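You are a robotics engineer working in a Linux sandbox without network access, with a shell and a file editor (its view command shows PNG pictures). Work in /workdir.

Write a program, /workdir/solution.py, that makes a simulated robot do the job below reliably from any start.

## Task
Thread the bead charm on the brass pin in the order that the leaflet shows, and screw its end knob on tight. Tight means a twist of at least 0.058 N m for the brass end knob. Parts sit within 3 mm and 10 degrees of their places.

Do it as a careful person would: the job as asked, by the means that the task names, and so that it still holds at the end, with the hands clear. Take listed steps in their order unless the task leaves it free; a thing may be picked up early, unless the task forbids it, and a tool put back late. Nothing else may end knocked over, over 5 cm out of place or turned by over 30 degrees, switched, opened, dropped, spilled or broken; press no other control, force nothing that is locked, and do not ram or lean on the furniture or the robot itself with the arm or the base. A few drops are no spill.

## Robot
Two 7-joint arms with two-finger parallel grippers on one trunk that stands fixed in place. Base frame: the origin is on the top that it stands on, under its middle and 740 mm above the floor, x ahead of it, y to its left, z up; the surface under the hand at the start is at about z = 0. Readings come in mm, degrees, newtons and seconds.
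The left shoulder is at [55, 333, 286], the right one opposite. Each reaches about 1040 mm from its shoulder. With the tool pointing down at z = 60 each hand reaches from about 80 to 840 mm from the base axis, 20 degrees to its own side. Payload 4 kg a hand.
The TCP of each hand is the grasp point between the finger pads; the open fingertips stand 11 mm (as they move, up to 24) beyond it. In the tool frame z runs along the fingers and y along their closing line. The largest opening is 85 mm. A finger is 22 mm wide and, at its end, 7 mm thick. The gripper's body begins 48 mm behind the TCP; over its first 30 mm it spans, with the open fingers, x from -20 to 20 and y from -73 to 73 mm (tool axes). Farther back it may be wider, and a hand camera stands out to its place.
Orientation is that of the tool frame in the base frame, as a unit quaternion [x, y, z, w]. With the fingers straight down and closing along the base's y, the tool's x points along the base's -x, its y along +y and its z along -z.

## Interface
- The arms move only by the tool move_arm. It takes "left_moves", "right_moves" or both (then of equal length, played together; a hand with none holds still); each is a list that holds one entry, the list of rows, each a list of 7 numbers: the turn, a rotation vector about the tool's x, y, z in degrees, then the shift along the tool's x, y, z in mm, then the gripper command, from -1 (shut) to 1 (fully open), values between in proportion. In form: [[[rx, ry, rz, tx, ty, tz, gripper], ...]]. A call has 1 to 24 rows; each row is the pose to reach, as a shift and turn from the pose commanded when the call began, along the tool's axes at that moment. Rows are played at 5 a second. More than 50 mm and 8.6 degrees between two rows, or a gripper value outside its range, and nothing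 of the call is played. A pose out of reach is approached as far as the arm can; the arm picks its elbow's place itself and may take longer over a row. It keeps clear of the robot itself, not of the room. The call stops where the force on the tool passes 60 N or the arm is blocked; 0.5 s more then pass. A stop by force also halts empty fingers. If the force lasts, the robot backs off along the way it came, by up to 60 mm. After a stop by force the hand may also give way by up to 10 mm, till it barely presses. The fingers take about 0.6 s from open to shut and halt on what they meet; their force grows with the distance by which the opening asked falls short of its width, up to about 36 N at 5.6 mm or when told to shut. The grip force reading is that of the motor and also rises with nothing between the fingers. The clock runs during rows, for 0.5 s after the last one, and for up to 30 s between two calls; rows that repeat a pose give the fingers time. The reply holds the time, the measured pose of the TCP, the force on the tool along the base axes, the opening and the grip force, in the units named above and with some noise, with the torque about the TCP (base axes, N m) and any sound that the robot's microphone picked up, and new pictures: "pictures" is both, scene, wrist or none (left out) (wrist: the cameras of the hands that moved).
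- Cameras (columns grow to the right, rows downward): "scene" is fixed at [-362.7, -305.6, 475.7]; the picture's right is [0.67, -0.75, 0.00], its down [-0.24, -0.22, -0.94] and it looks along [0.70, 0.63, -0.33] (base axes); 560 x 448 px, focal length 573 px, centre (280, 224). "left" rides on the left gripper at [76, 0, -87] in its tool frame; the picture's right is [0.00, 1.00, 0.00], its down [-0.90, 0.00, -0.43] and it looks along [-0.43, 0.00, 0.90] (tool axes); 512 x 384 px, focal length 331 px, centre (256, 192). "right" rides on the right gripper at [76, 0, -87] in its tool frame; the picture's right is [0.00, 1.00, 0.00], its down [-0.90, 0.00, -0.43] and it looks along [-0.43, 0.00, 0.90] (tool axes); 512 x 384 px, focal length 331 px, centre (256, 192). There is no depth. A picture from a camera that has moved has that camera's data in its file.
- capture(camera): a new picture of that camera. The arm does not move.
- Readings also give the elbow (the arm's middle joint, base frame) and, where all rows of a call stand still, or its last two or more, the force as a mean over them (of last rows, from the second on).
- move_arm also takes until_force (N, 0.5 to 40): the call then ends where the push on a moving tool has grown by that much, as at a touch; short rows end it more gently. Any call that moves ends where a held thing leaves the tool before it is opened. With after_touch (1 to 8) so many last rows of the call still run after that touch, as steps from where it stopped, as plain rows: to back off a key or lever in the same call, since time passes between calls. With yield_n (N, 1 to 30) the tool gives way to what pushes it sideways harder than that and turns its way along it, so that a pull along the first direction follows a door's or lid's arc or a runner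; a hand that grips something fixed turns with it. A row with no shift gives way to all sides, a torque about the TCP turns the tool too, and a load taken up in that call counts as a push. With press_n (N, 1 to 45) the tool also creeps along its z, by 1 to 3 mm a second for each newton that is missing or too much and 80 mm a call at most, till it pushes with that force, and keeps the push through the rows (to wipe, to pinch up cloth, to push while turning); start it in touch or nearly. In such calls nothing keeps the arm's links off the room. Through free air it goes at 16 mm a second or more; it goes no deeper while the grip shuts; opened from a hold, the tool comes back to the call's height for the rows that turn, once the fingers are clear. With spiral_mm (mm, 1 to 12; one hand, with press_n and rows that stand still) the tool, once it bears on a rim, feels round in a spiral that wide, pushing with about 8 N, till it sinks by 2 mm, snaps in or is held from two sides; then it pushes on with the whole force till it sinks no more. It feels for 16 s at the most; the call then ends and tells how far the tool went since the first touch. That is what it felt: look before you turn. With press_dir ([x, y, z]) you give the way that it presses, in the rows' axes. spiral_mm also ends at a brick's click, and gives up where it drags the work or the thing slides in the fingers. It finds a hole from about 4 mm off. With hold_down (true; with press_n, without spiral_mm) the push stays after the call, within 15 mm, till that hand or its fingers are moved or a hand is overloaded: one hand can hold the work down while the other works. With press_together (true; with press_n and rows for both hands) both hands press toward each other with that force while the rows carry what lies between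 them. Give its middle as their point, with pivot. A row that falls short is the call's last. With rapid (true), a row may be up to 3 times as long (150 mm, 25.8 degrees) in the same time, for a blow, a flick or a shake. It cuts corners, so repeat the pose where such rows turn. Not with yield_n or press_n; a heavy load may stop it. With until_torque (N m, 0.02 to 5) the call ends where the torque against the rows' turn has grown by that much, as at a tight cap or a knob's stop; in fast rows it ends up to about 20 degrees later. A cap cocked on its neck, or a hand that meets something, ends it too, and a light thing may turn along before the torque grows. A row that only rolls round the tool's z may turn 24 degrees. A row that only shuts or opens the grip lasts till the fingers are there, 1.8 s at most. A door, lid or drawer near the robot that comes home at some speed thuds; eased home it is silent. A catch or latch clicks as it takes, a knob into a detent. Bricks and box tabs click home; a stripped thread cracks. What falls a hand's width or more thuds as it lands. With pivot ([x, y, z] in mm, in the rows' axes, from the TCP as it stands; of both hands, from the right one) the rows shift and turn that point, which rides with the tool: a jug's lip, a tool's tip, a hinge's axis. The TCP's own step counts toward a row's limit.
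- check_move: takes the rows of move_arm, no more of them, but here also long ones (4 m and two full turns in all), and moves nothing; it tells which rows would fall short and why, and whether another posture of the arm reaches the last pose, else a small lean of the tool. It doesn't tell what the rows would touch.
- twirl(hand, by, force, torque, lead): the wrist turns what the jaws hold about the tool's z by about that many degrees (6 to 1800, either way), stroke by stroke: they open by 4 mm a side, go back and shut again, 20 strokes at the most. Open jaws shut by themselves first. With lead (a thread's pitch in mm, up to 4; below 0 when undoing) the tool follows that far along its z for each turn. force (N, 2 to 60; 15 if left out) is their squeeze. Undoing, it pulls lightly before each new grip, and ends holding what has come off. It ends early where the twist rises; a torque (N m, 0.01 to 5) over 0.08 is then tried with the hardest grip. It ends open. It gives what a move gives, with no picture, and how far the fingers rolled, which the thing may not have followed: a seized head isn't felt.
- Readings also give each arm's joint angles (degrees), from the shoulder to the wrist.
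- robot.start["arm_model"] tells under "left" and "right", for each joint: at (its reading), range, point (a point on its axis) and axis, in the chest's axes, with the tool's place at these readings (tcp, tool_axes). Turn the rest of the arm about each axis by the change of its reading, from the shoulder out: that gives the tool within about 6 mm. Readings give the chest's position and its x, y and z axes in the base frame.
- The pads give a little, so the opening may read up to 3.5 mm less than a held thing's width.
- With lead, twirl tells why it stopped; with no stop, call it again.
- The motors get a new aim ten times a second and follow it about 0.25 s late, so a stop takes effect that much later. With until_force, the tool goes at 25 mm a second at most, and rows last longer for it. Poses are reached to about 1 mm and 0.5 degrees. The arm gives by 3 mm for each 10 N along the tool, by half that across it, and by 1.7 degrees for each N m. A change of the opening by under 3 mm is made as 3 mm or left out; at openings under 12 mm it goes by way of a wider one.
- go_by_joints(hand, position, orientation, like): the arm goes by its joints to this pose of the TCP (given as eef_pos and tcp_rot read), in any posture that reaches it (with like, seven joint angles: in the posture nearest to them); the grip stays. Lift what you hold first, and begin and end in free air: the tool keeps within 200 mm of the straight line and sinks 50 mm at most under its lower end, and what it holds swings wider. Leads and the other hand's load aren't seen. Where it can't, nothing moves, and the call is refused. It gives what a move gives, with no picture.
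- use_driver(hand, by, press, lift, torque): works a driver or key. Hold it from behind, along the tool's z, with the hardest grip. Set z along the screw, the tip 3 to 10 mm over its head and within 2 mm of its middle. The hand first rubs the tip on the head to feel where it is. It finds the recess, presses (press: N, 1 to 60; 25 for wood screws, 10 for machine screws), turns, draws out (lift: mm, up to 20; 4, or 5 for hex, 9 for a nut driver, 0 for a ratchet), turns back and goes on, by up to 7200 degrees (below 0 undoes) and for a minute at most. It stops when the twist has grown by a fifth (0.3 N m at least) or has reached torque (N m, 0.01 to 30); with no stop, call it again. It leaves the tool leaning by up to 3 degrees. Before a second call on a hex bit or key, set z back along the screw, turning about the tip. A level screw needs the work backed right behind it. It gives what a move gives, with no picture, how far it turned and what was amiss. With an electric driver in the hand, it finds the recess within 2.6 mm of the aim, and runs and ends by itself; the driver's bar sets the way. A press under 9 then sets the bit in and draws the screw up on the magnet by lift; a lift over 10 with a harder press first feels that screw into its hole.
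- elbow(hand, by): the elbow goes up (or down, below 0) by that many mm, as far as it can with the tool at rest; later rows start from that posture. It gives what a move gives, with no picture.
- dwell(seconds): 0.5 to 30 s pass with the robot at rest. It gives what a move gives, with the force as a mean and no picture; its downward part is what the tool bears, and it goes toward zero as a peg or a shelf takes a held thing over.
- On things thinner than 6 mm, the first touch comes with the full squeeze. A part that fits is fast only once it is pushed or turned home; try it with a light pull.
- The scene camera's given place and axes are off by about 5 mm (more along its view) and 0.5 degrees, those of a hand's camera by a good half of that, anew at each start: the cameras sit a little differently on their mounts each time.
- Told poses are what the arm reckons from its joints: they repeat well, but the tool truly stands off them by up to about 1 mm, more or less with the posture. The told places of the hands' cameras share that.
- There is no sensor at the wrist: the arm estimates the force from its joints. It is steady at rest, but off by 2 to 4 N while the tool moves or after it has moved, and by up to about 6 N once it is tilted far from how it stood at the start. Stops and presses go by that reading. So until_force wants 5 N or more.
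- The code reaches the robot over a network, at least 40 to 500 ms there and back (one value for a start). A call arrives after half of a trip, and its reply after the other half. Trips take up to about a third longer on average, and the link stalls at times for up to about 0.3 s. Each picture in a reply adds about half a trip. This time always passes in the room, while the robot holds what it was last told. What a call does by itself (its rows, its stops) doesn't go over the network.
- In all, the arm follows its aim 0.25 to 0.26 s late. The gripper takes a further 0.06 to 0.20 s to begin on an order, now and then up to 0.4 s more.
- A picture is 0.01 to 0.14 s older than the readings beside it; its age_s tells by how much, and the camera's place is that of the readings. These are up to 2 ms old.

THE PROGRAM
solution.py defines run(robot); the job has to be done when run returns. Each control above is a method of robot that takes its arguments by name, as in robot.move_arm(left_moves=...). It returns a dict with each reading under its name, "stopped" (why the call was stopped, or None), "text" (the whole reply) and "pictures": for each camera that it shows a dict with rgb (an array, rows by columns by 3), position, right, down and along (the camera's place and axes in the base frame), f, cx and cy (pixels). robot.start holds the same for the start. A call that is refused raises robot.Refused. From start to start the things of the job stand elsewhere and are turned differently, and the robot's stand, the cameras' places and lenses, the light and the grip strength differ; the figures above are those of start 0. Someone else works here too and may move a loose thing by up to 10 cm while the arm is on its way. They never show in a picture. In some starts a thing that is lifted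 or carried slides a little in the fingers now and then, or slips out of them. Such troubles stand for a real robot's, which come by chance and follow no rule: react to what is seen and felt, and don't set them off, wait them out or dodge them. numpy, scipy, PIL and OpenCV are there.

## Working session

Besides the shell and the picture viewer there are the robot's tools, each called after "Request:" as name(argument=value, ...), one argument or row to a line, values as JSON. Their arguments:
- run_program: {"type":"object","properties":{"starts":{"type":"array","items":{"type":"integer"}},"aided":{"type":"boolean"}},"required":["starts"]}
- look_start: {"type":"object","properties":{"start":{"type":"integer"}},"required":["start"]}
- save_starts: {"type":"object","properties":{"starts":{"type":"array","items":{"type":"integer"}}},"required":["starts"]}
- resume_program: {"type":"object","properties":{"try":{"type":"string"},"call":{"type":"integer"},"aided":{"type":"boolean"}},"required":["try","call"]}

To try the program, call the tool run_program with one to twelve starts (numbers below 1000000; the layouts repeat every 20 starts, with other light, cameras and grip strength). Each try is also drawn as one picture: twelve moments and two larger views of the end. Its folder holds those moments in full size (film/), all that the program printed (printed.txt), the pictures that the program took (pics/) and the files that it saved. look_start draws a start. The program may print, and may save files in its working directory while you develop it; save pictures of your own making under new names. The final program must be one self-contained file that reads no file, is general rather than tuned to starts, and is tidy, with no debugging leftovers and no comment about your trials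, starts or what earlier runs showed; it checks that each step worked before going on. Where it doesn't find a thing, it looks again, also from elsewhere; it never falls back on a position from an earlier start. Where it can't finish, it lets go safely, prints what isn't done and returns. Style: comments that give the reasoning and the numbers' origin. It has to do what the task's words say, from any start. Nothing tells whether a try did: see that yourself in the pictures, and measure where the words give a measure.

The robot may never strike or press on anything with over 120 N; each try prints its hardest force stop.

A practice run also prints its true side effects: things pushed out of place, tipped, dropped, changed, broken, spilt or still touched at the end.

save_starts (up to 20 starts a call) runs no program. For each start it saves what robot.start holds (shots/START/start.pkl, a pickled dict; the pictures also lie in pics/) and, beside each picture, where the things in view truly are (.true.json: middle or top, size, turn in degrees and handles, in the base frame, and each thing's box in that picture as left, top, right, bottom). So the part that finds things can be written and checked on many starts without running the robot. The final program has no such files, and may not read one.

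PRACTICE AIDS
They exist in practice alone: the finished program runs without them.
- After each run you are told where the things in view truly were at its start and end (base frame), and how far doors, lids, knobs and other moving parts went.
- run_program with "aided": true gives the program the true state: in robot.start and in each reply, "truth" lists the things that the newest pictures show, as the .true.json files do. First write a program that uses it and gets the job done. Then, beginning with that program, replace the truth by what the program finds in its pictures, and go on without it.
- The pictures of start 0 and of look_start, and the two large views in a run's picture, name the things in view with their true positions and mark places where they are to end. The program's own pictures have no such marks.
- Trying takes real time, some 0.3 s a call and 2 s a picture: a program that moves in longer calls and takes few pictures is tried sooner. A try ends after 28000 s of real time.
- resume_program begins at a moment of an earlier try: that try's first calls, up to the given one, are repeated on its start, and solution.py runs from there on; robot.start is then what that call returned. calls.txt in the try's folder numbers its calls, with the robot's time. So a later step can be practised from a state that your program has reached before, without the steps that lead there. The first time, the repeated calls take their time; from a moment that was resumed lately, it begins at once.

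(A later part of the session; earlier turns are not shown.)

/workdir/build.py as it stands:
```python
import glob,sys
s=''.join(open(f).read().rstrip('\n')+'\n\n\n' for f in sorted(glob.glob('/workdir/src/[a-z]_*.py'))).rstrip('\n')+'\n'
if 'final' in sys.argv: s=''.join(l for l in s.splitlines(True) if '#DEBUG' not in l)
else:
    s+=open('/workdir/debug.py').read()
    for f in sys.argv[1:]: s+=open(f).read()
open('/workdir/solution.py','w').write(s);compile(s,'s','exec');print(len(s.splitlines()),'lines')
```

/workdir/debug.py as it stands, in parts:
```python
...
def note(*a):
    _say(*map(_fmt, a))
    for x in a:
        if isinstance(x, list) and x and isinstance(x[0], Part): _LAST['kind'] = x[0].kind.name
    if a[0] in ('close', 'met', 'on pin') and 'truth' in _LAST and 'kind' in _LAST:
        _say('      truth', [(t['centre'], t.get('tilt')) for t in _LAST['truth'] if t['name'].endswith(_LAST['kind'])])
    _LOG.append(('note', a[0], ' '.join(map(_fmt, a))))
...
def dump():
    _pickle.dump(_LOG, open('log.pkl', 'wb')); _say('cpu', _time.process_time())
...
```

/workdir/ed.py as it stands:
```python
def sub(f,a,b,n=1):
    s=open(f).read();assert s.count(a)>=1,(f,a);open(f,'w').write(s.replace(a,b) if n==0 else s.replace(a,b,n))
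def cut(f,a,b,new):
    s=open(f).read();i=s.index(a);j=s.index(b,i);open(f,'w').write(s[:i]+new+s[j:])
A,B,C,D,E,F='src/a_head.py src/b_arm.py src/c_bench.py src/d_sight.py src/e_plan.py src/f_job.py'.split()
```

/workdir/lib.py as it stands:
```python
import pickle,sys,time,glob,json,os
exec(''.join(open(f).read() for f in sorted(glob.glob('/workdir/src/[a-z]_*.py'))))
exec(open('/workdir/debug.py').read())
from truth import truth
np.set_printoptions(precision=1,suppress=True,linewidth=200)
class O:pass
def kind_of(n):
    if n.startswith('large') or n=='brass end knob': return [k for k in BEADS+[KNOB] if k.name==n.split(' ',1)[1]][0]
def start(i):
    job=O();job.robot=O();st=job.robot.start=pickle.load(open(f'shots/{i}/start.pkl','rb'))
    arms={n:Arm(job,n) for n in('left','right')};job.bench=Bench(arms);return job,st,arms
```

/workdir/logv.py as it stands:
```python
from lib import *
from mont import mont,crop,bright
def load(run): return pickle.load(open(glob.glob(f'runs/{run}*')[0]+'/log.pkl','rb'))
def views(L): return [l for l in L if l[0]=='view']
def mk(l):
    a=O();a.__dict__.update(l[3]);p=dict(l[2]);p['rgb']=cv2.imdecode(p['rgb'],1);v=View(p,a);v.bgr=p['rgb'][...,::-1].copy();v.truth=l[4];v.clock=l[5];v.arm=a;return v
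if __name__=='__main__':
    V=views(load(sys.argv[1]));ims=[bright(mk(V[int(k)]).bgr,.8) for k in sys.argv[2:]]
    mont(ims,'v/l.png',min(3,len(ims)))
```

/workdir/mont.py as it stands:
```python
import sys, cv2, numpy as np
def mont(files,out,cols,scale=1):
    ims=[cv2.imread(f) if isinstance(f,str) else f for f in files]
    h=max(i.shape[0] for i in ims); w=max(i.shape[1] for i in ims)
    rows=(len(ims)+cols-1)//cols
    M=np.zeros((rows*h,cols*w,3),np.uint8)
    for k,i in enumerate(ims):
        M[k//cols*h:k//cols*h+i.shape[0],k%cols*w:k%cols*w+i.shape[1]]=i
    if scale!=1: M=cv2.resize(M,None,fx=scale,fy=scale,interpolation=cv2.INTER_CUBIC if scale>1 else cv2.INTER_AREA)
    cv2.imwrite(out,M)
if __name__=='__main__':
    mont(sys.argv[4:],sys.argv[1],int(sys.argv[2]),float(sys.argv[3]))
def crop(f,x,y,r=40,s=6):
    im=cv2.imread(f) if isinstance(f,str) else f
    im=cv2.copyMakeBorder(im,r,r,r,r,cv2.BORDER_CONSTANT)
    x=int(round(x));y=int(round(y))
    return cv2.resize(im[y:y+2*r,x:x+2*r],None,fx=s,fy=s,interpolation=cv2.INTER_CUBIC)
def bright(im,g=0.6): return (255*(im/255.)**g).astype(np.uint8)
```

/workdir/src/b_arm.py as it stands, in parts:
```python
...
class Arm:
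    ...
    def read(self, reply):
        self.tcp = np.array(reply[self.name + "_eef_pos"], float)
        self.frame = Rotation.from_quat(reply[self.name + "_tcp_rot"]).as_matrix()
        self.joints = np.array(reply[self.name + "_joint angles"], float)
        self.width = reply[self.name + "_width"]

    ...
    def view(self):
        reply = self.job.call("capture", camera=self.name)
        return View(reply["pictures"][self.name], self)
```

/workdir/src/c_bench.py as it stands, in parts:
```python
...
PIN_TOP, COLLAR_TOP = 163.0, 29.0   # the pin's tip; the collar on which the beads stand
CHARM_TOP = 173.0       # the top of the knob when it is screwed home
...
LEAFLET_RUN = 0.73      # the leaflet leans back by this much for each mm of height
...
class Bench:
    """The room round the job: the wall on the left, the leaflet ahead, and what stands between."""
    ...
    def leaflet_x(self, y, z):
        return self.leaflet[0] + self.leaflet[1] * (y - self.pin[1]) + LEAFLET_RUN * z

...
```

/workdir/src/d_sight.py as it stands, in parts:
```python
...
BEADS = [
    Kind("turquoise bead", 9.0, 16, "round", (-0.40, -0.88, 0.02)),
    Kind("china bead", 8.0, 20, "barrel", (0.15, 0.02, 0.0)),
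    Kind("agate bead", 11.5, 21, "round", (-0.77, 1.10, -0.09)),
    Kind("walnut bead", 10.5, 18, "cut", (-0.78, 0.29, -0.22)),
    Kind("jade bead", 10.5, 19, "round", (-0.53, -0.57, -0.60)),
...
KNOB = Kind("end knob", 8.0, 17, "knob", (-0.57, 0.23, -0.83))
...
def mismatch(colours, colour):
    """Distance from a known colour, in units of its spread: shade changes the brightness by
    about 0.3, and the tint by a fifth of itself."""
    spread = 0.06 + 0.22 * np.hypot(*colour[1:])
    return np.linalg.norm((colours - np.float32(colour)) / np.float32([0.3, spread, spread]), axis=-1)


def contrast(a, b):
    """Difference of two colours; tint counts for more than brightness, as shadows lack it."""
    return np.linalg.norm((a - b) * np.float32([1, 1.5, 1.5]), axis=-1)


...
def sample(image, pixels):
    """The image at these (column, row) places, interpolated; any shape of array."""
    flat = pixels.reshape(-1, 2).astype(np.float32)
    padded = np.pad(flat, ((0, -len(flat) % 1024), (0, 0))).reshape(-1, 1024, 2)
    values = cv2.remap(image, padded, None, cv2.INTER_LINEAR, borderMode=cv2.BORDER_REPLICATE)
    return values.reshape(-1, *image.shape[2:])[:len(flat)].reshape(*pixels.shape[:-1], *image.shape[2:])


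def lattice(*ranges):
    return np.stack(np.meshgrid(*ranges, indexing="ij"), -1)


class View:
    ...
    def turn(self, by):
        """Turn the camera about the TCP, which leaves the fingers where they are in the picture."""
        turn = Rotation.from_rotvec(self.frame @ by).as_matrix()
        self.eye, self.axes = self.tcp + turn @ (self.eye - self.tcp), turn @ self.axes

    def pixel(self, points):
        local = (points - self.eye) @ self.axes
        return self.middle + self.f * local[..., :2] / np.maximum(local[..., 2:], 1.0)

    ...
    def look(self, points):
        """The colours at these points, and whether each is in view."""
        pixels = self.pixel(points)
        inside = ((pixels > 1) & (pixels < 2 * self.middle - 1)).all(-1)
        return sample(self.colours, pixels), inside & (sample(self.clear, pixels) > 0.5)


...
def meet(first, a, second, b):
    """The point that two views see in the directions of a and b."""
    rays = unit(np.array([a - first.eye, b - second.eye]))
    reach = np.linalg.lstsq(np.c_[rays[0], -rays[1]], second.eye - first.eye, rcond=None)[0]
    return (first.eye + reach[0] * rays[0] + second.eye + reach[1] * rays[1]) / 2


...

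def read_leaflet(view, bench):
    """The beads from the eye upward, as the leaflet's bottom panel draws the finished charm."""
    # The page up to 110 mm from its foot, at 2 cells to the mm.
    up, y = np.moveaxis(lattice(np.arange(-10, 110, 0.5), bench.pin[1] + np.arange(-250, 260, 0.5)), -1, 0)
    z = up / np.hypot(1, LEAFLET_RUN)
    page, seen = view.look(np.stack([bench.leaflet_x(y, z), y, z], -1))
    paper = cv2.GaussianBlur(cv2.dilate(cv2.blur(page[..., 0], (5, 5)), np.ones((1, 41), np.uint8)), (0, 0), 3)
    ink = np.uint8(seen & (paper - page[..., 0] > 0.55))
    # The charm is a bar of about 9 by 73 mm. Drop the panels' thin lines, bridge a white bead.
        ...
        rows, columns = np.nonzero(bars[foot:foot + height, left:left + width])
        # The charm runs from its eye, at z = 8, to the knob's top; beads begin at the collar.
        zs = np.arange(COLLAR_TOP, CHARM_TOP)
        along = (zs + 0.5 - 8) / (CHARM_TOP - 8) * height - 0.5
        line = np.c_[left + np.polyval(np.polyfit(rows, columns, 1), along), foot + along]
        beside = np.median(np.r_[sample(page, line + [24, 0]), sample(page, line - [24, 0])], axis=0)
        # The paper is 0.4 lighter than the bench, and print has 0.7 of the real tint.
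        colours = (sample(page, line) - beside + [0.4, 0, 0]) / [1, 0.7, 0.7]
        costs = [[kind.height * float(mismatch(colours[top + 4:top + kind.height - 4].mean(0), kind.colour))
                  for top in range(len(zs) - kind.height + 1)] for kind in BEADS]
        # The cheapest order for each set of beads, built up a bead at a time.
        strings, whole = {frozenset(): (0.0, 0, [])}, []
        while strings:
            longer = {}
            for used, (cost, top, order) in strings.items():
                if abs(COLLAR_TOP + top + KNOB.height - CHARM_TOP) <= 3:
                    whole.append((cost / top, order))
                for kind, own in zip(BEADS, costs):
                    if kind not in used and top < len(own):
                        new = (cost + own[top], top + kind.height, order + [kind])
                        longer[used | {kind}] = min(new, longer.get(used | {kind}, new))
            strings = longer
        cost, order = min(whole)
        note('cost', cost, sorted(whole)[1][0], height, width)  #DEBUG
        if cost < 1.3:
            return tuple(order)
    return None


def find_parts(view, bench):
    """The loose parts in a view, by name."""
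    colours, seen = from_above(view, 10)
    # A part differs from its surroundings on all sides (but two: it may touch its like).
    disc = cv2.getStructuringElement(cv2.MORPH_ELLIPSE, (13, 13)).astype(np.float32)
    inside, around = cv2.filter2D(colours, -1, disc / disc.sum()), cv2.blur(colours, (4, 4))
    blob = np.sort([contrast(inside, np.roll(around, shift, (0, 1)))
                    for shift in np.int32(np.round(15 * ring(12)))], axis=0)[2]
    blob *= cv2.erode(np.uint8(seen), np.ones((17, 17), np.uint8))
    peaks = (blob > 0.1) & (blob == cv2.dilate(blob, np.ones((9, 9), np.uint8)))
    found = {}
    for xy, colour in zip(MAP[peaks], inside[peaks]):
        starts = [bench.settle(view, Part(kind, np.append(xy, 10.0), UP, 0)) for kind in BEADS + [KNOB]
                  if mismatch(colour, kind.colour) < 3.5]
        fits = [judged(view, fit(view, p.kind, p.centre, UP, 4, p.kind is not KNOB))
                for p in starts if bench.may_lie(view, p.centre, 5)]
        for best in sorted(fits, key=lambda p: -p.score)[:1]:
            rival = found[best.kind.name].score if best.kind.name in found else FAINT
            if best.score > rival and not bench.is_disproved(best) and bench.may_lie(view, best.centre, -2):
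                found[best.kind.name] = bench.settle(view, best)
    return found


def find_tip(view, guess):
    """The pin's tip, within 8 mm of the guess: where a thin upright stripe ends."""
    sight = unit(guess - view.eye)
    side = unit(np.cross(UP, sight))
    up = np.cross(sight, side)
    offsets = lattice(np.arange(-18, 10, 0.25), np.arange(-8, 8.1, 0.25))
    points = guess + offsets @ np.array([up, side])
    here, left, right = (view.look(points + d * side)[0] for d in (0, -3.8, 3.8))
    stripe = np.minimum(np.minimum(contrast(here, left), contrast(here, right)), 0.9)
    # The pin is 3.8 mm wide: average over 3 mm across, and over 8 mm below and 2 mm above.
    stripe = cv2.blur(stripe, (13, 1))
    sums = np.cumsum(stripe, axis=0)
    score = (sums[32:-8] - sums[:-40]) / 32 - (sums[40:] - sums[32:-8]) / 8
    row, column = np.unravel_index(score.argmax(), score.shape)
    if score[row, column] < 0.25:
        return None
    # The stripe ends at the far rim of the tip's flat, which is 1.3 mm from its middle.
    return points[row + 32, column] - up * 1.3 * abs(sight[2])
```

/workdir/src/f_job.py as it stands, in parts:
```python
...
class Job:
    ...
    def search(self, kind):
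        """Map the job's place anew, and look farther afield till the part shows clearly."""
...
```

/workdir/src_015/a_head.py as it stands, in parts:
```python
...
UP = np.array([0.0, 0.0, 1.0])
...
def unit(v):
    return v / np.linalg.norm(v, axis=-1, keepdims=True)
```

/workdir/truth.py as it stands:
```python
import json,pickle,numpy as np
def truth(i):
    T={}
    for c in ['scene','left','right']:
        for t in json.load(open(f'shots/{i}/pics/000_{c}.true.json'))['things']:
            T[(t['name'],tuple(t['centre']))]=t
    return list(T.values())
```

```bash
cd /workdir; grep -B26 -A3 RETRY runs/025_start35/notes.txt | cut -c1-220; for s in 29 35 36 37 38 39; do echo "== $s"; grep -E "ELBOW|SWING|search|heard|twist|release|left the tool|cost" runs/025_start$s/notes.txt | cut -c1-150; done
```

```text
[146]       truth [([319.0, 183.0, 55.0], 0)]
[146] done china bead
[146] grasp left None <[223.8 314.3  28.3 200.   20. ] off [ 4.1  0.  17.4] up 20 room 12.7 True>
[154] #62 view 12 left
[154] close [<agate [222.8 312.9  10. ]  s=0.93>] 1.31 1
[154]       truth [([222.0, 312.0, 11.0], 0)]
[169] #70 view 13 left
[169] #71 view 14 right
[169] aim [320.55 185.41 191.49] [<agate [320.5 185.  192.1]  s=0.70> <agate [328.1 185.9 193.6]  s=0.42>] [[312.51 191.72 156.97] [320.3  185.11 163.5 ]]
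[169] met [324.28 187.27 193.41] [316.12 194.83 159.91] 7.79 0.00 [ 5.23  3.74 15.02] [ 4.13  0.   17.43]
[169]       truth [([320.0, 183.0, 192.0], 2)]
[170] #73 view 15 left
[170] #74 view 16 right
[170] aim [320.33 184.94 196.6 ] [<agate [320.4 184.4 197.3]  s=0.71> <agate [323.2 185.  197. ]  s=0.55>] [[317.06 190.36 158.7 ] [320.3  185.11 163.5 ]]
[170] met [321.82 184.44 197.18] [318.43 192.29 160.7 ] 3.24 0.11 [ 3.47  1.5  17.05] [ 4.13  0.   17.43]
[170]       truth [([320.0, 182.0, 197.0], 1)]
[171] #76 view 17 left
[171] #77 view 18 right
[171] aim [320.68 184.53 202.01] [<agate [320.8 184.2 202.5]  s=0.72> <agate [323.8 184.7 202.8]  s=0.53>] [[316.81 189.2  159.98] [320.3  185.11 163.5 ]]
[171] met [322.26 184.96 202.89] [318.36 190.61 161.39] 3.49 0.22 [ 4.24  1.58 16.46] [ 4.13  0.   17.43]
[171]       truth [([320.0, 183.0, 202.0], 2)]
[172] #79 view 19 left
[172] #80 view 20 right
[172] aim [320.3  185.81 194.89] [<agate [320.3 185.5 195.3]  s=0.72> <agate [323.7 185.8 194.9]  s=0.51>] [[316.48 191.12 157.76] [320.3  185.11 163.5 ]]
[172] met [322.01 185.35 195.07] [318.08 193.49 160.23] 3.82 1.73 [ 3.64  1.71 17.43] [ 4.13  0.   17.43]
[172]       truth [([320.0, 183.0, 195.0], 2)]
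[172] RETRY agate bead it cannot be lined up with the pin
[177] release [232.   -84.92  29.   270.    20.  ]
[188] grasp left None <[232.2 -86.7  26.  250.    0. ] off [ 0.   0.  15.5] up 0 room 24.0 True>
[192] #90 view 21 left
== 29
[56] cost 0.57 0.87 143 21
[56] cost 0.52 0.84 141 22
[565] #207 twirl: fingers rolled: 71.0 | stopped: the twist at the wrist rose to the torque asked for [320.0, 180.9, 182.0] 24.8
[580] #209 twirl: fingers rolled: 2.0 | stopped: the twist at the wrist rose to the torque asked for [320.0, 181.0, 182.2] 25.2
== 35
[52] cost 0.67 0.95 141 21
[52] cost 0.52 0.80 142 21
[177] release [232.   -84.92  29.   270.    20.  ]
[564] #242 twirl: fingers rolled: 70.0 | stopped: the twist at the wrist rose to the torque asked for [319.8, 184.2, 181.5] 24.8
[578] #244 twirl: fingers rolled: 2.0 | stopped: the twist at the wrist rose to the torque asked for [320.2, 184.9, 181.4] 24.8
== 36
[51] cost 0.58 0.89 144 22
[51] cost 0.66 0.95 143 23
[188] release [223.06 -38.    29.   180.    20.  ]
[542] #218 twirl: fingers rolled: 103.0 | stopped: the twist at the wrist rose to the torque asked for [271.7, 231.6, 182.7] 25.2
[556] #220 twirl: fingers rolled: 12.0 | stopped: the twist at the wrist rose to the torque asked for [271.2, 232.1, 182.3] 24.8
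== 37
[57] cost 0.92 1.14 138 19
[57] cost 0.92 1.09 138 20
[379] release [301.87 111.28  27.57 260.     5.  ]
[624] #228 twirl: fingers rolled: 71.0 | stopped: the twist at the wrist rose to the torque asked for [320.3, 381.1, 181.5] 24.7
[639] #230 twirl: fingers rolled: 2.0 | stopped: the twist at the wrist rose to the torque asked for [320.4, 381.5, 181.9] 24.7
== 38
[52] cost 0.69 0.99 144 24
[52] cost 2.97 2.97 131 27
[52] cost 0.58 0.89 142 24
[338] release [212.36 -84.63  27.57 150.     5.  ]
[571] #230 twirl: fingers rolled: 71.0 | stopped: the twist at the wrist rose to the torque asked for [320.4, 183.6, 182.0] 24.8
[585] #232 twirl: fingers rolled: 2.0 | stopped: the twist at the wrist rose to the torque asked for [320.3, 183.9, 182.2] 24.8
== 39
[60] cost 0.65 0.94 142 21
[60] cost 0.79 1.02 139 21
[396] release [430.4  -49.    28.72 180.    15.  ]
[649] #224 twirl: fingers rolled: 71.0 | stopped: the twist at the wrist rose to the torque asked for [319.6, 181.5, 180.7] 24.8
[664] #226 twirl: fingers rolled: 3.0 | stopped: the twist at the wrist rose to the torque asked for [319.6, 181.2, 180.5] 24.8
```

```bash
cd /workdir && cat > tv.py <<'E'
from logv import *
ims=[]
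for run,n,pin in [('025_start35',k,(320,183)) for k in (13,15,17,19)]+[('015_start24',18,(270,183)),('019_start25',30,(320,383)),('020_start27',37,(320,183)),('023',40,(320,183))]:
    v=mk(views(load(run))[n]);tp=np.array([*pin,163.]);t=find_tip(v,tp);p=v.pixel(tp);im=crop(bright(v.bgr,.7),*p,36,5)
    q=(v.pixel(t)-np.round(p)+36.5)*5;cv2.circle(im,tuple(map(int,q)),3,(0,0,255),1);ims.append(im);print(run,n,t)
mont(ims,'v/l.png',4)
E
python3 tv.py
```

```text
025_start35 13 [318.5 180.3 165.8]
025_start35 15 [320.8 183.6 162.4]
025_start35 17 [316.5 187.7 158.5]
025_start35 19 [316.5 189.6 156.3]
015_start24 18 [275.7 188.2 160.1]
019_start25 30 [326.  389.7 159. ]
020_start27 37 [324.8 183.3 162.7]
023 40 [320.7 182.7 163.2]
```

View /workdir/v/l.png

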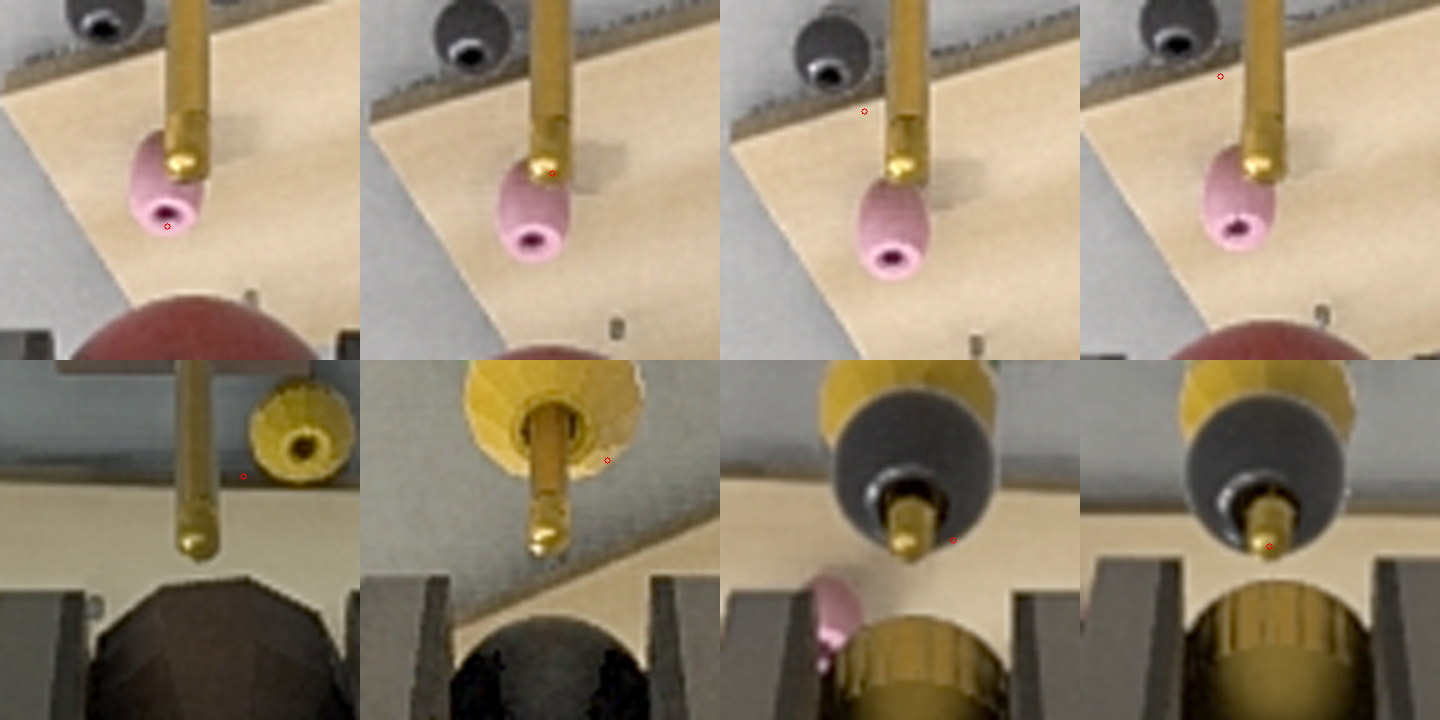

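```bash
cd /workdir && cat > tt.py <<'E'
from logv import *
import re
if not os.path.exists('tips.pkl') or len(sys.argv)>1:
    S=[]
    for run in sorted(glob.glob('runs/01[3-9]_*')+glob.glob('runs/0[2-9]*')):
        try: L=pickle.load(open(run+'/log.pkl','rb'))
        except Exception: continue
        last=[];pin=None
        for l in L:
            if l[0]=='view':
                last=(last+[l])[-2:]
                p=[t for t in l[4] or [] if t['name']=='brass bead pin']
                if p: pin=p[0]['centre'][:2]
            if l[0]=='note' and l[1]=='aim' and pin: S.append((run[5:],last,pin,re.search(r'<(\w+)',l[2])[1]))
    pickle.dump(S,open('tips.pkl','wb'))
S=pickle.load(open('tips.pkl','rb'))
def tip2(view,guess,lo,pen):
    sight = unit(guess - view.eye)
    side = unit(np.cross(UP, sight))
    up = np.cross(sight, side)
    offsets = lattice(np.arange(-18, 10, 0.25), np.arange(-8, 8.1, 0.25))
    points = guess + offsets @ np.array([up, side])
    here, left, right = (view.look(points + d * side)[0] for d in (0, -3.8, 3.8))
    stripe = np.minimum(np.minimum(contrast(here, left), contrast(here, right)), 0.9)
    if lo is not None: stripe*=np.clip((-here[...,2]-lo)/0.25,0,1)
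    stripe = cv2.blur(stripe, (13, 1))
    sums = np.cumsum(stripe, axis=0)
    score = (sums[32:-8] - sums[:-40]) / 32 - (sums[40:] - sums[32:-8]) / 8
    score-=pen*np.maximum(np.linalg.norm(offsets[32:-8],axis=2)-3.5,0)
    row, column = np.unravel_index(score.argmax(), score.shape)
    return points[row + 32, column] - up * 1.3 * abs(sight[2]),score.max()
rng=np.random.default_rng(0);V=[(r,[mk(l) for l in ls],np.array([*pin,163.]),k) for r,ls,pin,k in S];G=rng.normal(0,1,(len(V),3))*[1.2,1.2,.5]
for lo,pen in ((None,0),(None,.08),(0.0,0),(0.15,0),(0.15,.08),(0.0,.08),(.25,.08)):
    E=[];sc=[];bad=[]
    for (r,vs,tp,k),g in zip(V,G):
        t=[tip2(v,tp+g,lo,pen) for v in vs];e=meet(vs[0],t[0][0],vs[1],t[1][0])-tp;sk=t[1][0][0]-t[0][0][0]
        if np.abs(e).max()>2.6 or abs(sk)>3: bad.append((r,k))
        else: E.append(e);sc.append([x[1] for x in t])
    with np.printoptions(precision=2): print(lo,pen,len(V),'bad',len(bad),np.mean(E,0),np.std(E,0),np.min(sc,0),np.median(sc,0),bad[:4])
E
python3 tt.py
```

```text
None 0 256 bad 8 [ 0.06 -0.42  0.03] [0.63 0.86 0.58] [0.43 0.65] [0.74 0.73] [('013_start9', 'walnut'), ('015_start24', 'walnut'), ('018_start20', 'end'), ('019_start25', 'obsidian')]
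None 0.08 256 bad 0 [ 0.07 -0.39  0.03] [0.62 0.87 0.58] [0.39 0.59] [0.73 0.73] []
0.0 0 256 bad 6 [ 0.07 -0.49 -0.09] [0.63 0.87 0.6 ] [0.58 0.69] [0.74 0.76] [('013_start9', 'walnut'), ('018_start20', 'end'), ('019_start25', 'end'), ('020_start21', 'end')]
0.15 0 256 bad 18 [ 0.07 -0.58 -0.31] [0.64 0.91 0.64] [0.59 0.7 ] [0.76 0.77] [('013_start9', 'walnut'), ('018_start20', 'end'), ('018_start20', 'end'), ('018_start20', 'end')]
0.15 0.08 256 bad 1 [ 0.07 -0.6  -0.3 ] [0.62 0.88 0.64] [0.5  0.63] [0.75 0.77] [('013_start9', 'walnut')]
0.0 0.08 256 bad 0 [ 0.07 -0.49 -0.1 ] [0.62 0.87 0.6 ] [0.48 0.62] [0.74 0.76] []
0.25 0.08 256 bad 0 [ 0.06 -0.64 -0.47] [0.62 0.9  0.67] [0.48 0.6 ] [0.75 0.74] []
```

```bash
cd /workdir && python3 - <<'E'
from ed import *
sub(D,'''where a thin upright stripe ends."""''','''where a thin, upright, yellowish stripe ends."""''')
sub(D,'''    # The pin is 3.8 mm wide: average''','''    stripe *= np.clip(-here[..., 2] / 0.25, 0, 1)
    # The pin is 3.8 mm wide: average''')
sub(D,'''    row, column = np.unravel_index(score.argmax(), score.shape)
    if score[row, column] < 0.25:''','''    # Things behind the pin make stripes too; the guess is seldom more than 3.5 mm off.
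    score -= 0.08 * np.maximum(np.linalg.norm(offsets[32:-8], axis=2) - 3.5, 0)
    row, column = np.unravel_index(score.argmax(), score.shape)
    if score[row, column] < 0.25:''')
E
python3 build.py; cat > sv.py <<'E'
import glob,re,numpy as np,pickle
for run in sorted(glob.glob('runs/019*')+glob.glob('runs/02[015-9]*')+glob.glob('runs/0[3-9]*')):
    try: t=open(run+'/notes.txt').read()
    except Exception: continue
    m=re.search(r'survey \[(.*?)\] (\S+) \[(.*?)\] \[(.*?)\] (\d) (\d) (.*)',t)
    if not m: continue
    tip=re.search(r'met \[.*?\] \[(.*?)\]',t)
    print(run[5:],m[1],'| tip',tip and tip[1],'| wall',float(m[2])-float(m[1].split()[1]),'leaf',m[3],'turn',m[4],m[5],m[6],m[7].count('<'),'minscore',min(map(float,re.findall(r's=([\d.]+)',m[7]))),re.findall(r'cost (\S+ \S+)',t))
E
python3 sv.py
```

```text
1518 lines
019_start22 321. 230. | tip 319.46 231.54 162.9  | wall 259.0 leaf 507.00 0.09 turn 0.09 0.26 0.13 2 0 11 minscore 0.74 ['0.87 1.10', '0.94 1.18']
019_start24 272. 183. | tip 271.4  182.16 162.81 | wall 259.0 leaf 442.00 0.01 turn -0.05  0.14 -0.05 2 0 11 minscore 0.63 ['0.57 0.89', '0.64 0.91']
019_start25 322. 381. | tip 320.31 383.38 162.87 | wall 264.0 leaf 495.00 0.01 turn  0.1  -0.26  0.04 2 0 11 minscore 0.76 ['0.66 0.92', '0.69 0.94']
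019_start26 271. 281. | tip 270.37 281.52 163.08 | wall 260.0 leaf 470.00 0.06 turn 0.08 0.21 0.04 2 0 11 minscore 0.71 ['0.84 1.10', '0.96 1.20']
020_start21 323. 234. | tip 320.34 231.75 163.04 | wall 262.0 leaf 534.00 0.00 turn 0.24 0.11 0.06 2 0 11 minscore 0.58 ['0.69 0.98', '0.62 0.94']
020_start23 322. 234. | tip 320.19 231.47 161.86 | wall 263.0 leaf 521.00 -0.01 turn  0.16 -0.05  0.07 2 0 11 minscore 0.71 ['0.99 1.21', '0.99 1.23']
020_start26 271. 281. | tip 270.37 282.07 163.13 | wall 260.0 leaf 471.00 0.06 turn 0.04 0.23 0.06 2 0 11 minscore 0.7 ['0.76 1.03', '1.10 1.21']
020_start27 322. 181. | tip 320.23 182.12 162.18 | wall 262.0 leaf 529.00 0.03 turn  0.24 -0.25  0.11 2 0 11 minscore 0.76 ['0.55 0.85', '0.69 0.97']
021_start28 322. 286. | tip 319.63 282.71 161.97 | wall 257.0 leaf 533.00 0.00 turn  0.04 -0.1  -0.04 2 0 11 minscore 0.75 ['0.61 0.91', '0.62 0.92']
021_start30 321. 185. | tip 321.26 182.72 162.64 | wall 261.0 leaf 505.00 -0.03 turn -0.4  -0.1  -0.22 2 0 11 minscore 0.7 ['1.06 1.17', '1.17 1.24']
021_start31 322. 182. | tip 320.35 183.24 162.4  | wall 264.0 leaf 517.00 -0.01 turn 0.21 0.03 0.13 2 0 11 minscore 0.76 ['0.66 0.94', '0.70 0.99']
021_start32 322. 185. | tip 320.05 183.87 162.89 | wall 258.0 leaf 521.00 -0.07 turn -0.09 -0.09 -0.11 2 0 11 minscore 0.75 ['0.62 0.91', '0.69 0.97']
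021_start33 322. 233. | tip 320.6  233.68 163.   | wall 263.0 leaf 521.00 0.00 turn -0.18  0.   -0.08 2 0 11 minscore 0.67 ['0.76 1.05', '0.91 1.16']
021_start34 321. 182. | tip 319.87 182.44 163.93 | wall 266.0 leaf 497.00 0.01 turn -0.36 -0.07 -0.15 2 0 11 minscore 0.73 ['0.49 0.82', '0.46 0.78']
025_start29 319. 180. | tip 318.91 182.09 163.33 | wall 263.0 leaf 495.00 -0.01 turn -0.14 -0.11 -0.06 2 0 11 minscore 0.79 ['0.57 0.87', '0.52 0.84']
025_start35 322. 183. | tip 320.58 184.32 164.05 | wall 262.0 leaf 513.00 0.02 turn  0.17 -0.19  0.13 2 0 11 minscore 0.64 ['0.67 0.95', '0.52 0.80']
025_start36 271. 232. | tip 270.34 233.08 164.16 | wall 262.0 leaf 477.00 0.04 turn  0.02 -0.02  0.08 2 0 11 minscore 0.78 ['0.58 0.89', '0.66 0.95']
025_start37 322. 382. | tip 319.11 382.34 163.07 | wall 266.0 leaf 512.00 0.03 turn 0.12 0.1  0.07 2 0 11 minscore 0.74 ['0.92 1.14', '0.92 1.09']
025_start38 323. 185. | tip 320.94 183.06 163.18 | wall 257.0 leaf 517.00 -0.05 turn 0.01 0.16 0.03 2 0 11 minscore 0.63 ['0.69 0.99', '2.97 2.97', '0.58 0.89']
025_start39 320. 181. | tip 318.96 181.77 163.19 | wall 260.0 leaf 512.00 -0.05 turn 0.21 0.17 0.09 2 0 11 minscore 0.76 ['0.65 0.94', '0.79 1.02']
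```

```bash
cd /workdir && cat > lf.py <<'E'
from logv import *
import lib,re,inspect
src=open('src/d_sight.py').read();i=src.index('def read_leaflet');j=src.index('def find_parts')
code=src[i:j].replace("note('cost', cost, sorted(whole)[1][0], height, width)  #DEBUG","OUT.append((colours,sorted(whole)[:3],height,width,page[max(foot-10,0):foot+height+10,left-20:left+width+20],beside))")
OUT=[];exec(code)
R=[]
for run in sorted(glob.glob('runs/019*')+glob.glob('runs/02[015-9]*')+glob.glob('runs/0[3-9]*')):
    t=open(run+'/notes.txt').read();m=re.search(r'survey \[(.*?)\] (\S+) \[(.*?)\] \[(.*?)\]',t)
    b=Bench({});b.pin=np.array(m[1].split(),float);b.leaflet=tuple(map(float,m[3].split()))
    for k,l in enumerate(views(load(run[5:]))[1:4]):
        v=mk(l);v.turn(np.radians(np.array(m[4].split(),float)));OUT.clear();o=read_leaflet(v,b)
        for x in OUT:
            if x[1][0][0]<2: R.append((run[5:],k,*x))
pickle.dump([(r[0],r[1],r[2],[(c,[k.name for k in o]) for c,o in r[3]],*r[4:]) for r in R],open('lf.pkl','wb'))
ims=[]
for r in R:
    c=r[2];top=0;m=[]
    for kind in BEADS[:7]: m.append(c[top+4:top+kind.height-4].mean(0));top+=kind.height
    d=[(a.name[:3],b.name[:3]) for a,b in zip(r[3][0][1],r[3][1][1]) if a!=b]
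    print(r[0],r[1],r[4],f'{r[3][0][0]:.2f} {r[3][1][0]:.2f}',d,' '.join(f'{mismatch(x,k.colour):.1f}' for x,k in zip(m,BEADS)))
    p=r[6];g=p[...,0]-(p[...,1]+p[...,2])/3;im=np.clip(np.exp(np.dstack([g+p[...,2],g,g+p[...,1]]))*130,0,255).astype(np.uint8);ims.append(im[::-1])
    R[R.index(r)]=m if 0 else r
mont(ims,'v/l.png',20,1.3)
E
sed -i '/R\[R.index/d' lf.py; python3 lf.py
```

```text
019_start22 0 139 0.86 1.10 [('chi', 'qua')] 1.3 1.1 0.4 0.4 0.7 0.5 1.9
019_start22 1 138 0.94 1.18 [('chi', 'qua')] 1.5 0.9 0.3 0.6 0.6 0.6 2.5
019_start24 0 143 0.57 0.89 [('chi', 'qua')] 0.2 0.6 0.5 0.3 1.0 0.3 1.0
019_start24 1 140 0.63 0.90 [('chi', 'qua')] 0.5 0.8 0.5 0.5 1.0 0.4 0.7
019_start25 0 140 0.66 0.92 [('chi', 'qua')] 0.4 0.9 0.4 0.6 0.9 0.4 1.0
019_start25 1 140 0.71 0.94 [('chi', 'qua')] 0.7 0.9 0.3 0.5 0.8 0.6 1.3
019_start26 0 139 0.84 1.10 [('chi', 'qua')] 1.2 0.8 0.4 0.5 0.8 0.6 2.0
019_start26 1 136 0.95 1.20 [('chi', 'qua')] 1.8 0.9 0.5 0.7 0.5 0.8 1.8
020_start21 0 142 0.68 0.98 [('chi', 'qua')] 0.5 0.9 0.5 0.3 0.9 0.3 1.5
020_start21 1 140 0.62 0.94 [('chi', 'qua')] 0.9 0.6 0.3 0.5 0.9 0.6 0.7
020_start23 0 139 0.99 1.21 [('obs', 'ame')] 1.5 1.0 0.4 0.4 0.7 0.6 2.8
020_start23 1 136 0.99 1.23 [('chi', 'qua')] 1.9 1.0 0.3 0.7 0.7 0.6 2.1
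020_start26 0 140 0.76 1.04 [('chi', 'qua')] 1.0 0.8 0.3 0.3 0.7 0.4 2.0
020_start26 1 135 1.17 1.28 [('obs', 'ame')] 2.1 1.2 0.3 0.4 0.7 0.5 3.7
020_start27 0 142 0.55 0.85 [('chi', 'qua')] 0.6 0.7 0.4 0.3 0.9 0.3 0.7
020_start27 1 140 0.69 0.97 [('chi', 'qua')] 0.8 0.8 0.4 0.4 0.9 0.3 1.3
021_start28 0 143 0.61 0.91 [('chi', 'qua')] 0.5 0.8 0.4 0.3 0.9 0.3 1.3
021_start28 1 141 0.62 0.92 [('chi', 'qua')] 0.5 0.7 0.5 0.3 0.9 0.3 1.2
021_start30 0 138 1.06 1.17 [('obs', 'ame')] 1.6 0.8 0.3 0.5 0.7 0.5 3.8
021_start30 1 136 1.16 1.24 [('obs', 'ame')] 1.9 1.0 0.2 0.5 0.6 0.5 4.2
021_start31 0 141 0.66 0.94 [('chi', 'qua')] 0.4 0.8 0.3 0.2 1.0 0.3 1.8
021_start31 1 140 0.69 0.99 [('chi', 'qua')] 0.7 0.8 0.4 0.5 0.9 0.5 1.1
021_start32 0 143 0.62 0.91 [('chi', 'qua')] 0.3 0.7 0.6 0.4 1.1 0.4 0.7
021_start32 1 139 0.70 0.97 [('chi', 'qua')] 0.8 0.8 0.5 0.5 1.1 0.5 0.8
021_start33 0 139 0.76 1.04 [('chi', 'qua')] 1.1 0.7 0.3 0.6 0.6 0.4 1.8
021_start33 1 136 0.91 1.17 [('chi', 'qua')] 1.8 1.0 0.5 0.7 0.6 0.6 1.5
021_start34 0 143 0.49 0.82 [('chi', 'qua')] 0.2 0.6 0.5 0.3 1.0 0.3 0.6
021_start34 1 141 0.46 0.78 [('chi', 'qua')] 0.2 0.6 0.4 0.3 0.8 0.3 0.6
025_start29 0 143 0.56 0.86 [('chi', 'qua')] 0.3 0.7 0.3 0.4 0.9 0.4 1.0
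025_start29 1 141 0.52 0.84 [('chi', 'qua')] 0.4 0.7 0.5 0.1 0.8 0.2 1.0
025_start35 1 141 0.67 0.95 [('chi', 'qua')] 0.4 0.8 0.6 0.4 0.8 0.5 1.3
025_start35 2 142 0.52 0.80 [('chi', 'qua')] 0.3 0.9 0.4 0.3 0.8 0.3 0.6
025_start36 0 144 0.58 0.89 [('chi', 'qua')] 0.3 0.8 0.5 0.4 1.0 0.3 0.7
025_start36 1 143 0.65 0.94 [('chi', 'qua')] 0.3 0.7 0.5 0.4 0.9 0.5 1.5
025_start37 0 138 0.92 1.14 [('obs', 'ame')] 1.2 0.7 0.5 0.3 1.0 0.2 3.1
025_start37 1 138 0.92 1.09 [('obs', 'ame')] 1.0 0.7 0.4 0.3 0.8 0.5 3.3
025_start38 0 144 0.69 0.99 [('chi', 'qua')] 0.2 0.7 0.4 0.5 1.3 0.4 1.4
025_start38 1 142 0.58 0.89 [('chi', 'qua')] 0.3 0.5 0.4 0.3 1.0 0.3 1.3
025_start39 0 142 0.65 0.94 [('chi', 'qua')] 0.4 0.8 0.4 0.4 0.9 0.3 1.4
025_start39 1 139 0.78 1.02 [('chi', 'qua')] 0.9 1.0 0.5 0.3 0.9 0.5 1.7
```

View /workdir/v/l.png

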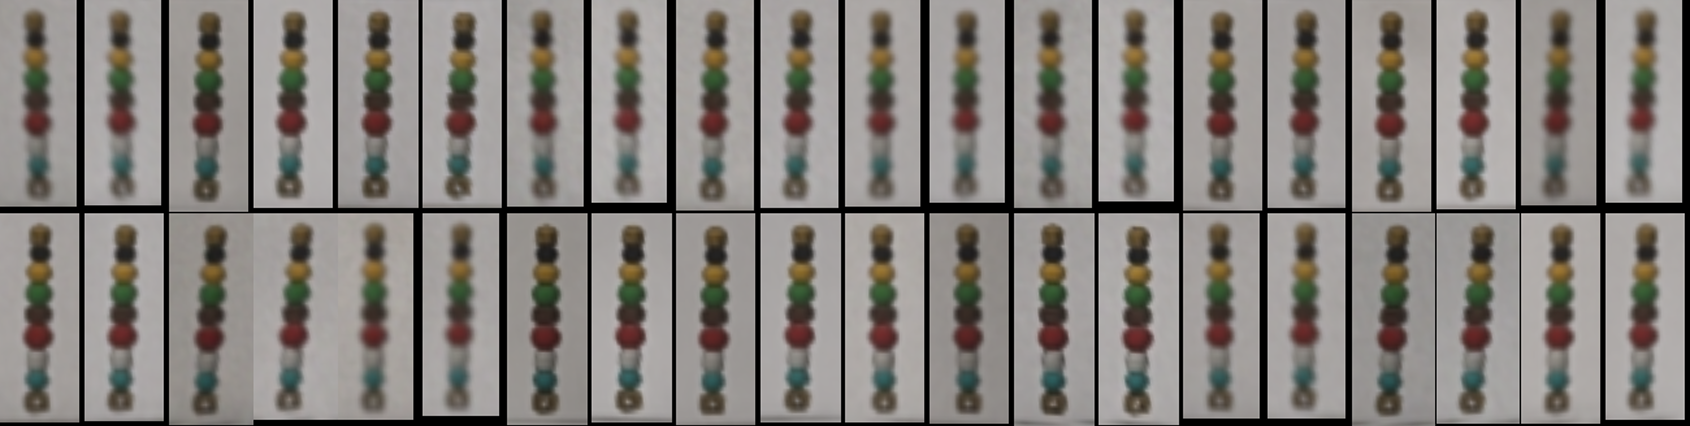

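```bash
cd /workdir && python3 - <<'E'
from ed import *
sub(D,'''        costs = [[kind.height * float(mismatch(colours[top + 4:top + kind.height - 4].mean(0), kind.colour))
''','''        costs = [[kind.height * float(contrast(colours[top + 4:top + kind.height - 4].mean(0), kind.colour))
''')
s=open('lf.py').read()
s=s.replace("v=mk(l);","v=mk(l);v.colours=blur(v.colours);").replace("R=[]\n","""R=[];SG=float(sys.argv[1])
def blur(c):
    if not SG: return c
    g=c[...,0]-(c[...,1]+c[...,2])/3;rgb=np.log(cv2.GaussianBlur(np.exp(np.dstack([g+c[...,1],g,g+c[...,2]])),(0,0),SG))
    return np.stack([rgb.mean(2), rgb[..., 0] - rgb[..., 1], rgb[..., 2] - rgb[..., 1]], -1)
""",1)
s=s[:s.index('ims=[]')]+'''good=[r for r in R if r[3][0][1]==BEADS[:7]];print('blur',SG,len(R),'right',len(good),'runs',len({r[0] for r in good}),'wrong',[(r[0],r[4],round(r[3][0][0],2)) for r in R if r[3][0][1]!=BEADS[:7]])
c=np.array([[r[3][0][0],r[3][1][0]-r[3][0][0],r[4],r[5]] for r in good])
with np.printoptions(precision=3): print(c.min(0),np.median(c,0),c.max(0))
M=[]
for r in good:
    top=0;m=[]
    for kind in BEADS[:7]: m.append(r[2][top+4:top+kind.height-4].mean(0));top+=kind.height
    M.append(m)
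with np.printoptions(precision=2): print(np.c_[np.mean(M,0),np.std(M,0),[k.colour for k in BEADS[:7]]])
'''
open('lf.py','w').write(s)
E
(python3 lf.py 0 > v/a.txt & python3 lf.py 0.7 >v/b.txt & python3 lf.py 1.1 > v/c.txt; wait); cat v/a.txt v/b.txt v/c.txt
```

```text
blur 0.0 40 right 39 runs 20 wrong [('025_start38', 131, 0.92)]
[  0.133   0.06  135.     18.   ] [  0.192   0.072 140.     21.   ] [  0.284   0.082 144.     25.   ]
[[-0.38 -0.68 -0.02  0.06  0.15  0.02 -0.4  -0.88  0.02]
 [ 0.07  0.04 -0.04  0.03  0.02  0.01  0.15  0.02  0.  ]
 [-0.7   1.14 -0.02  0.03  0.05  0.03 -0.77  1.1  -0.09]
 [-0.84  0.25 -0.21  0.03  0.03  0.02 -0.78  0.29 -0.22]
 [-0.61 -0.67 -0.77  0.02  0.04  0.03 -0.53 -0.57 -0.6 ]
 [-0.25  0.33 -1.05  0.02  0.01  0.05 -0.27  0.25 -1.15]
 [-1.12  0.06 -0.07  0.04  0.04  0.06 -1.29  0.03  0.02]]
blur 0.7 40 right 39 runs 20 wrong [('025_start38', 130, 0.93)]
[  0.16    0.031 132.     17.   ] [  0.238   0.064 138.     20.   ] [  0.377   0.076 143.     24.   ]
[[-0.33 -0.55 -0.03  0.08  0.17  0.01 -0.4  -0.88  0.02]
 [ 0.01  0.06 -0.04  0.04  0.03  0.01  0.15  0.02  0.  ]
 [-0.7   1.08 -0.02  0.03  0.07  0.02 -0.77  1.1  -0.09]
 [-0.84  0.22 -0.23  0.03  0.04  0.02 -0.78  0.29 -0.22]
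 [-0.61 -0.62 -0.75  0.02  0.05  0.03 -0.53 -0.57 -0.6 ]
 [-0.26  0.31 -1.    0.02  0.01  0.06 -0.27  0.25 -1.15]
 [-1.06  0.08 -0.1   0.07  0.04  0.06 -1.29  0.03  0.02]]
blur 1.1 40 right 31 runs 20 wrong [('019_start22', 131, 0.45), ('019_start25', 162, 0.92), ('019_start26', 132, 0.46), ('020_start23', 133, 0.42), ('020_start26', 131, 0.45), ('021_start30', 131, 0.45), ('021_start33', 132, 0.46), ('025_start37', 133, 0.38), ('025_start38', 128, 0.93)]
[  0.195   0.023 134.     16.   ] [  0.29    0.046 137.     18.   ] [  0.427   0.066 141.     22.   ]
[[-0.28 -0.44 -0.03  0.07  0.11  0.01 -0.4  -0.88  0.02]
 [-0.03  0.09 -0.04  0.03  0.03  0.01  0.15  0.02  0.  ]
 [-0.68  1.   -0.03  0.04  0.07  0.02 -0.77  1.1  -0.09]
 [-0.81  0.19 -0.23  0.03  0.03  0.02 -0.78  0.29 -0.22]
 [-0.6  -0.56 -0.71  0.03  0.04  0.03 -0.53 -0.57 -0.6 ]
 [-0.27  0.29 -0.93  0.02  0.01  0.06 -0.27  0.25 -1.15]
 [-0.94  0.08 -0.14  0.08  0.02  0.04 -1.29  0.03  0.02]]
```

```bash
cd /workdir && python3 - <<'E'
from ed import *
s=open(D).read();i=s.index('def read_leaflet');j=s.index('def find_parts')
s=s[:i]+'''def best_order(colours):
    """The string of beads that best matches these colours, one for each mm from the pin's collar
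    up, and its mean distance from them. The cheapest order for each set is built up bead by bead."""
    costs = [[kind.height * float(contrast(colours[top + 4:top + kind.height - 4].mean(0), kind.colour))
              for top in range(len(colours) - kind.height + 1)] for kind in BEADS]
    strings, whole = {frozenset(): (0.0, 0, ())}, []
    while strings:
        longer = {}
        for used, (cost, top, order) in strings.items():
            if abs(top + KNOB.height - len(colours)) <= 3:
                whole.append((cost / top, order))
            for kind, own in zip(BEADS, costs):
                if kind not in used and top < len(own):
                    new = (cost + own[top], top + kind.height, order + (kind,))
                    longer[used | {kind}] = min(new, longer.get(used | {kind}, new))
        strings = longer
    note('cost', min(whole)[0], sorted(whole)[1][0])  #DEBUG
    return min(whole)


def read_leaflet(view, bench):
    """The beads from the eye upward, as the leaflet's bottom panel draws the finished charm."""
    # The page up to 110 mm from its foot, at 2 cells to the mm.
    up, y = np.moveaxis(lattice(np.arange(-10, 110, 0.5), bench.pin[1] + np.arange(-250, 260, 0.5)), -1, 0)
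    z = up / np.hypot(1, LEAFLET_RUN)
    page, seen = view.look(np.stack([bench.leaflet_x(y, z), y, z], -1))
    paper = cv2.dilate(cv2.blur(page[..., 0], (5, 5)), np.ones((1, 41), np.uint8))
    dark = cv2.GaussianBlur(paper, (0, 0), 3) - page[..., 0]
    # The charm is a bar of about 9 by 73 mm. Drop the panels' thin lines, bridge a white bead.
    ink = cv2.morphologyEx(np.uint8(seen & (dark > 0.55)), cv2.MORPH_OPEN, np.ones((4, 4), np.uint8))
    ink -= cv2.morphologyEx(ink, cv2.MORPH_OPEN, np.ones((1, 36), np.uint8))
    bars = cv2.morphologyEx(ink, cv2.MORPH_CLOSE, np.ones((31, 5), np.uint8))
    for bar in cv2.findContours(bars, cv2.RETR_EXTERNAL, cv2.CHAIN_APPROX_NONE)[0]:
        left, foot, width, height = cv2.boundingRect(bar)
        whole_view = foot > 6 and seen[foot - 6:foot + height + 6, left:left + width].all()
        if not (120 < height < 165 and 12 < width < 36 and whole_view):
            continue
        slant = np.polyfit(*np.nonzero(bars[foot:foot + height, left:left + width]), 1)

        def spine(rows):
            return np.c_[left + np.polyval(slant, rows), foot + rows]

        # Blur fades the bar's ends, so follow it outward for as long as some ink shows.
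        ends = [rows[np.argmin([*(sample(dark, spine(rows[:-1])) > 0.35), False])]
                for rows in (-np.arange(10), height - 1 + np.arange(10))]
        # The charm runs from its eye, at z = 8, to the knob's top; beads begin at the collar.
        line = spine(np.interp(np.arange(COLLAR_TOP, CHARM_TOP) + 0.5, [8, CHARM_TOP], ends))
        margin = np.median(np.r_[sample(page, line + [24, 0]), sample(page, line - [24, 0])], axis=0)
        # The paper is 0.4 lighter than the bench, and print has 0.7 of the real tint.
        cost, order = best_order((sample(page, line) - margin + [0.4, 0, 0]) / [1, 0.7, 0.7])
        if cost < 0.45:     # a true match comes to between 0.15 and 0.3, other bars to about 0.9
            return order
    return None


'''+s[j:];open(D,'w').write(s)
s=open('lf.py').read()
i=s.index("src=open");j=s.index("OUT=[]")
s=s[:i]+'''src=open('src/d_sight.py').read();code=src[src.index('def best_order'):src.index('def find_parts')]
code=code.replace("note('cost', min(whole)[0], sorted(whole)[1][0])  #DEBUG","OUT.append([colours,[(c,list(o)) for c,o in sorted(whole)[:3]]])").replace("        if cost < 0.45","        OUT[-1]+=[ends[1]-ends[0],width]\\n        if cost < 0.45")
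'''+s[j:]
s=s.replace("pickle.dump([(r[0]","#")
open('lf.py','w').write(s)
E
(python3 lf.py 0 > v/a.txt & python3 lf.py 0.7 >v/b.txt & python3 lf.py 1.1 > v/c.txt & python3 lf.py 1.5 > v/d.txt; wait); cat v/a.txt; head -qn2 v/b.txt v/c.txt v/d.txt
```

```text
blur 0.0 42 right 40 runs 20 wrong [('025_start36', np.int64(138), 0.9), ('025_start38', np.int64(148), 0.92)]
[  0.139   0.072 141.     18.   ] [  0.178   0.081 144.5    21.   ] [  0.23    0.086 147.     25.   ]
[[-0.45 -0.77 -0.02  0.04  0.1   0.01 -0.4  -0.88  0.02]
 [ 0.08  0.01 -0.04  0.02  0.01  0.01  0.15  0.02  0.  ]
 [-0.73  1.15 -0.02  0.03  0.05  0.03 -0.77  1.1  -0.09]
 [-0.84  0.28 -0.2   0.03  0.02  0.02 -0.78  0.29 -0.22]
 [-0.62 -0.67 -0.76  0.02  0.04  0.03 -0.53 -0.57 -0.6 ]
 [-0.25  0.32 -1.04  0.02  0.01  0.06 -0.27  0.25 -1.15]
 [-1.12  0.07 -0.06  0.04  0.04  0.06 -1.29  0.03  0.02]]
blur 0.7 42 right 40 runs 20 wrong [('025_start36', np.int64(138), 0.9), ('025_start38', np.int64(147), 0.92)]
[  0.158   0.069 141.     17.   ] [  0.197   0.077 144.     20.   ] [  0.276   0.083 147.     24.   ]
blur 1.1 42 right 40 runs 20 wrong [('019_start25', np.int64(179), 0.91), ('025_start38', np.int64(145), 0.93)]
[  0.188   0.063 140.     16.   ] [  0.254   0.073 143.     18.   ] [  0.368   0.079 146.     22.   ]
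blur 1.5 43 right 40 runs 20 wrong [('019_start25', np.int64(166), 0.93), ('020_start21', np.int64(147), 0.92), ('021_start30', np.int64(152), 0.9)]
[  0.275   0.027 139.     15.   ] [  0.365   0.07  142.     17.   ] [  0.511   0.075 146.     20.   ]
```

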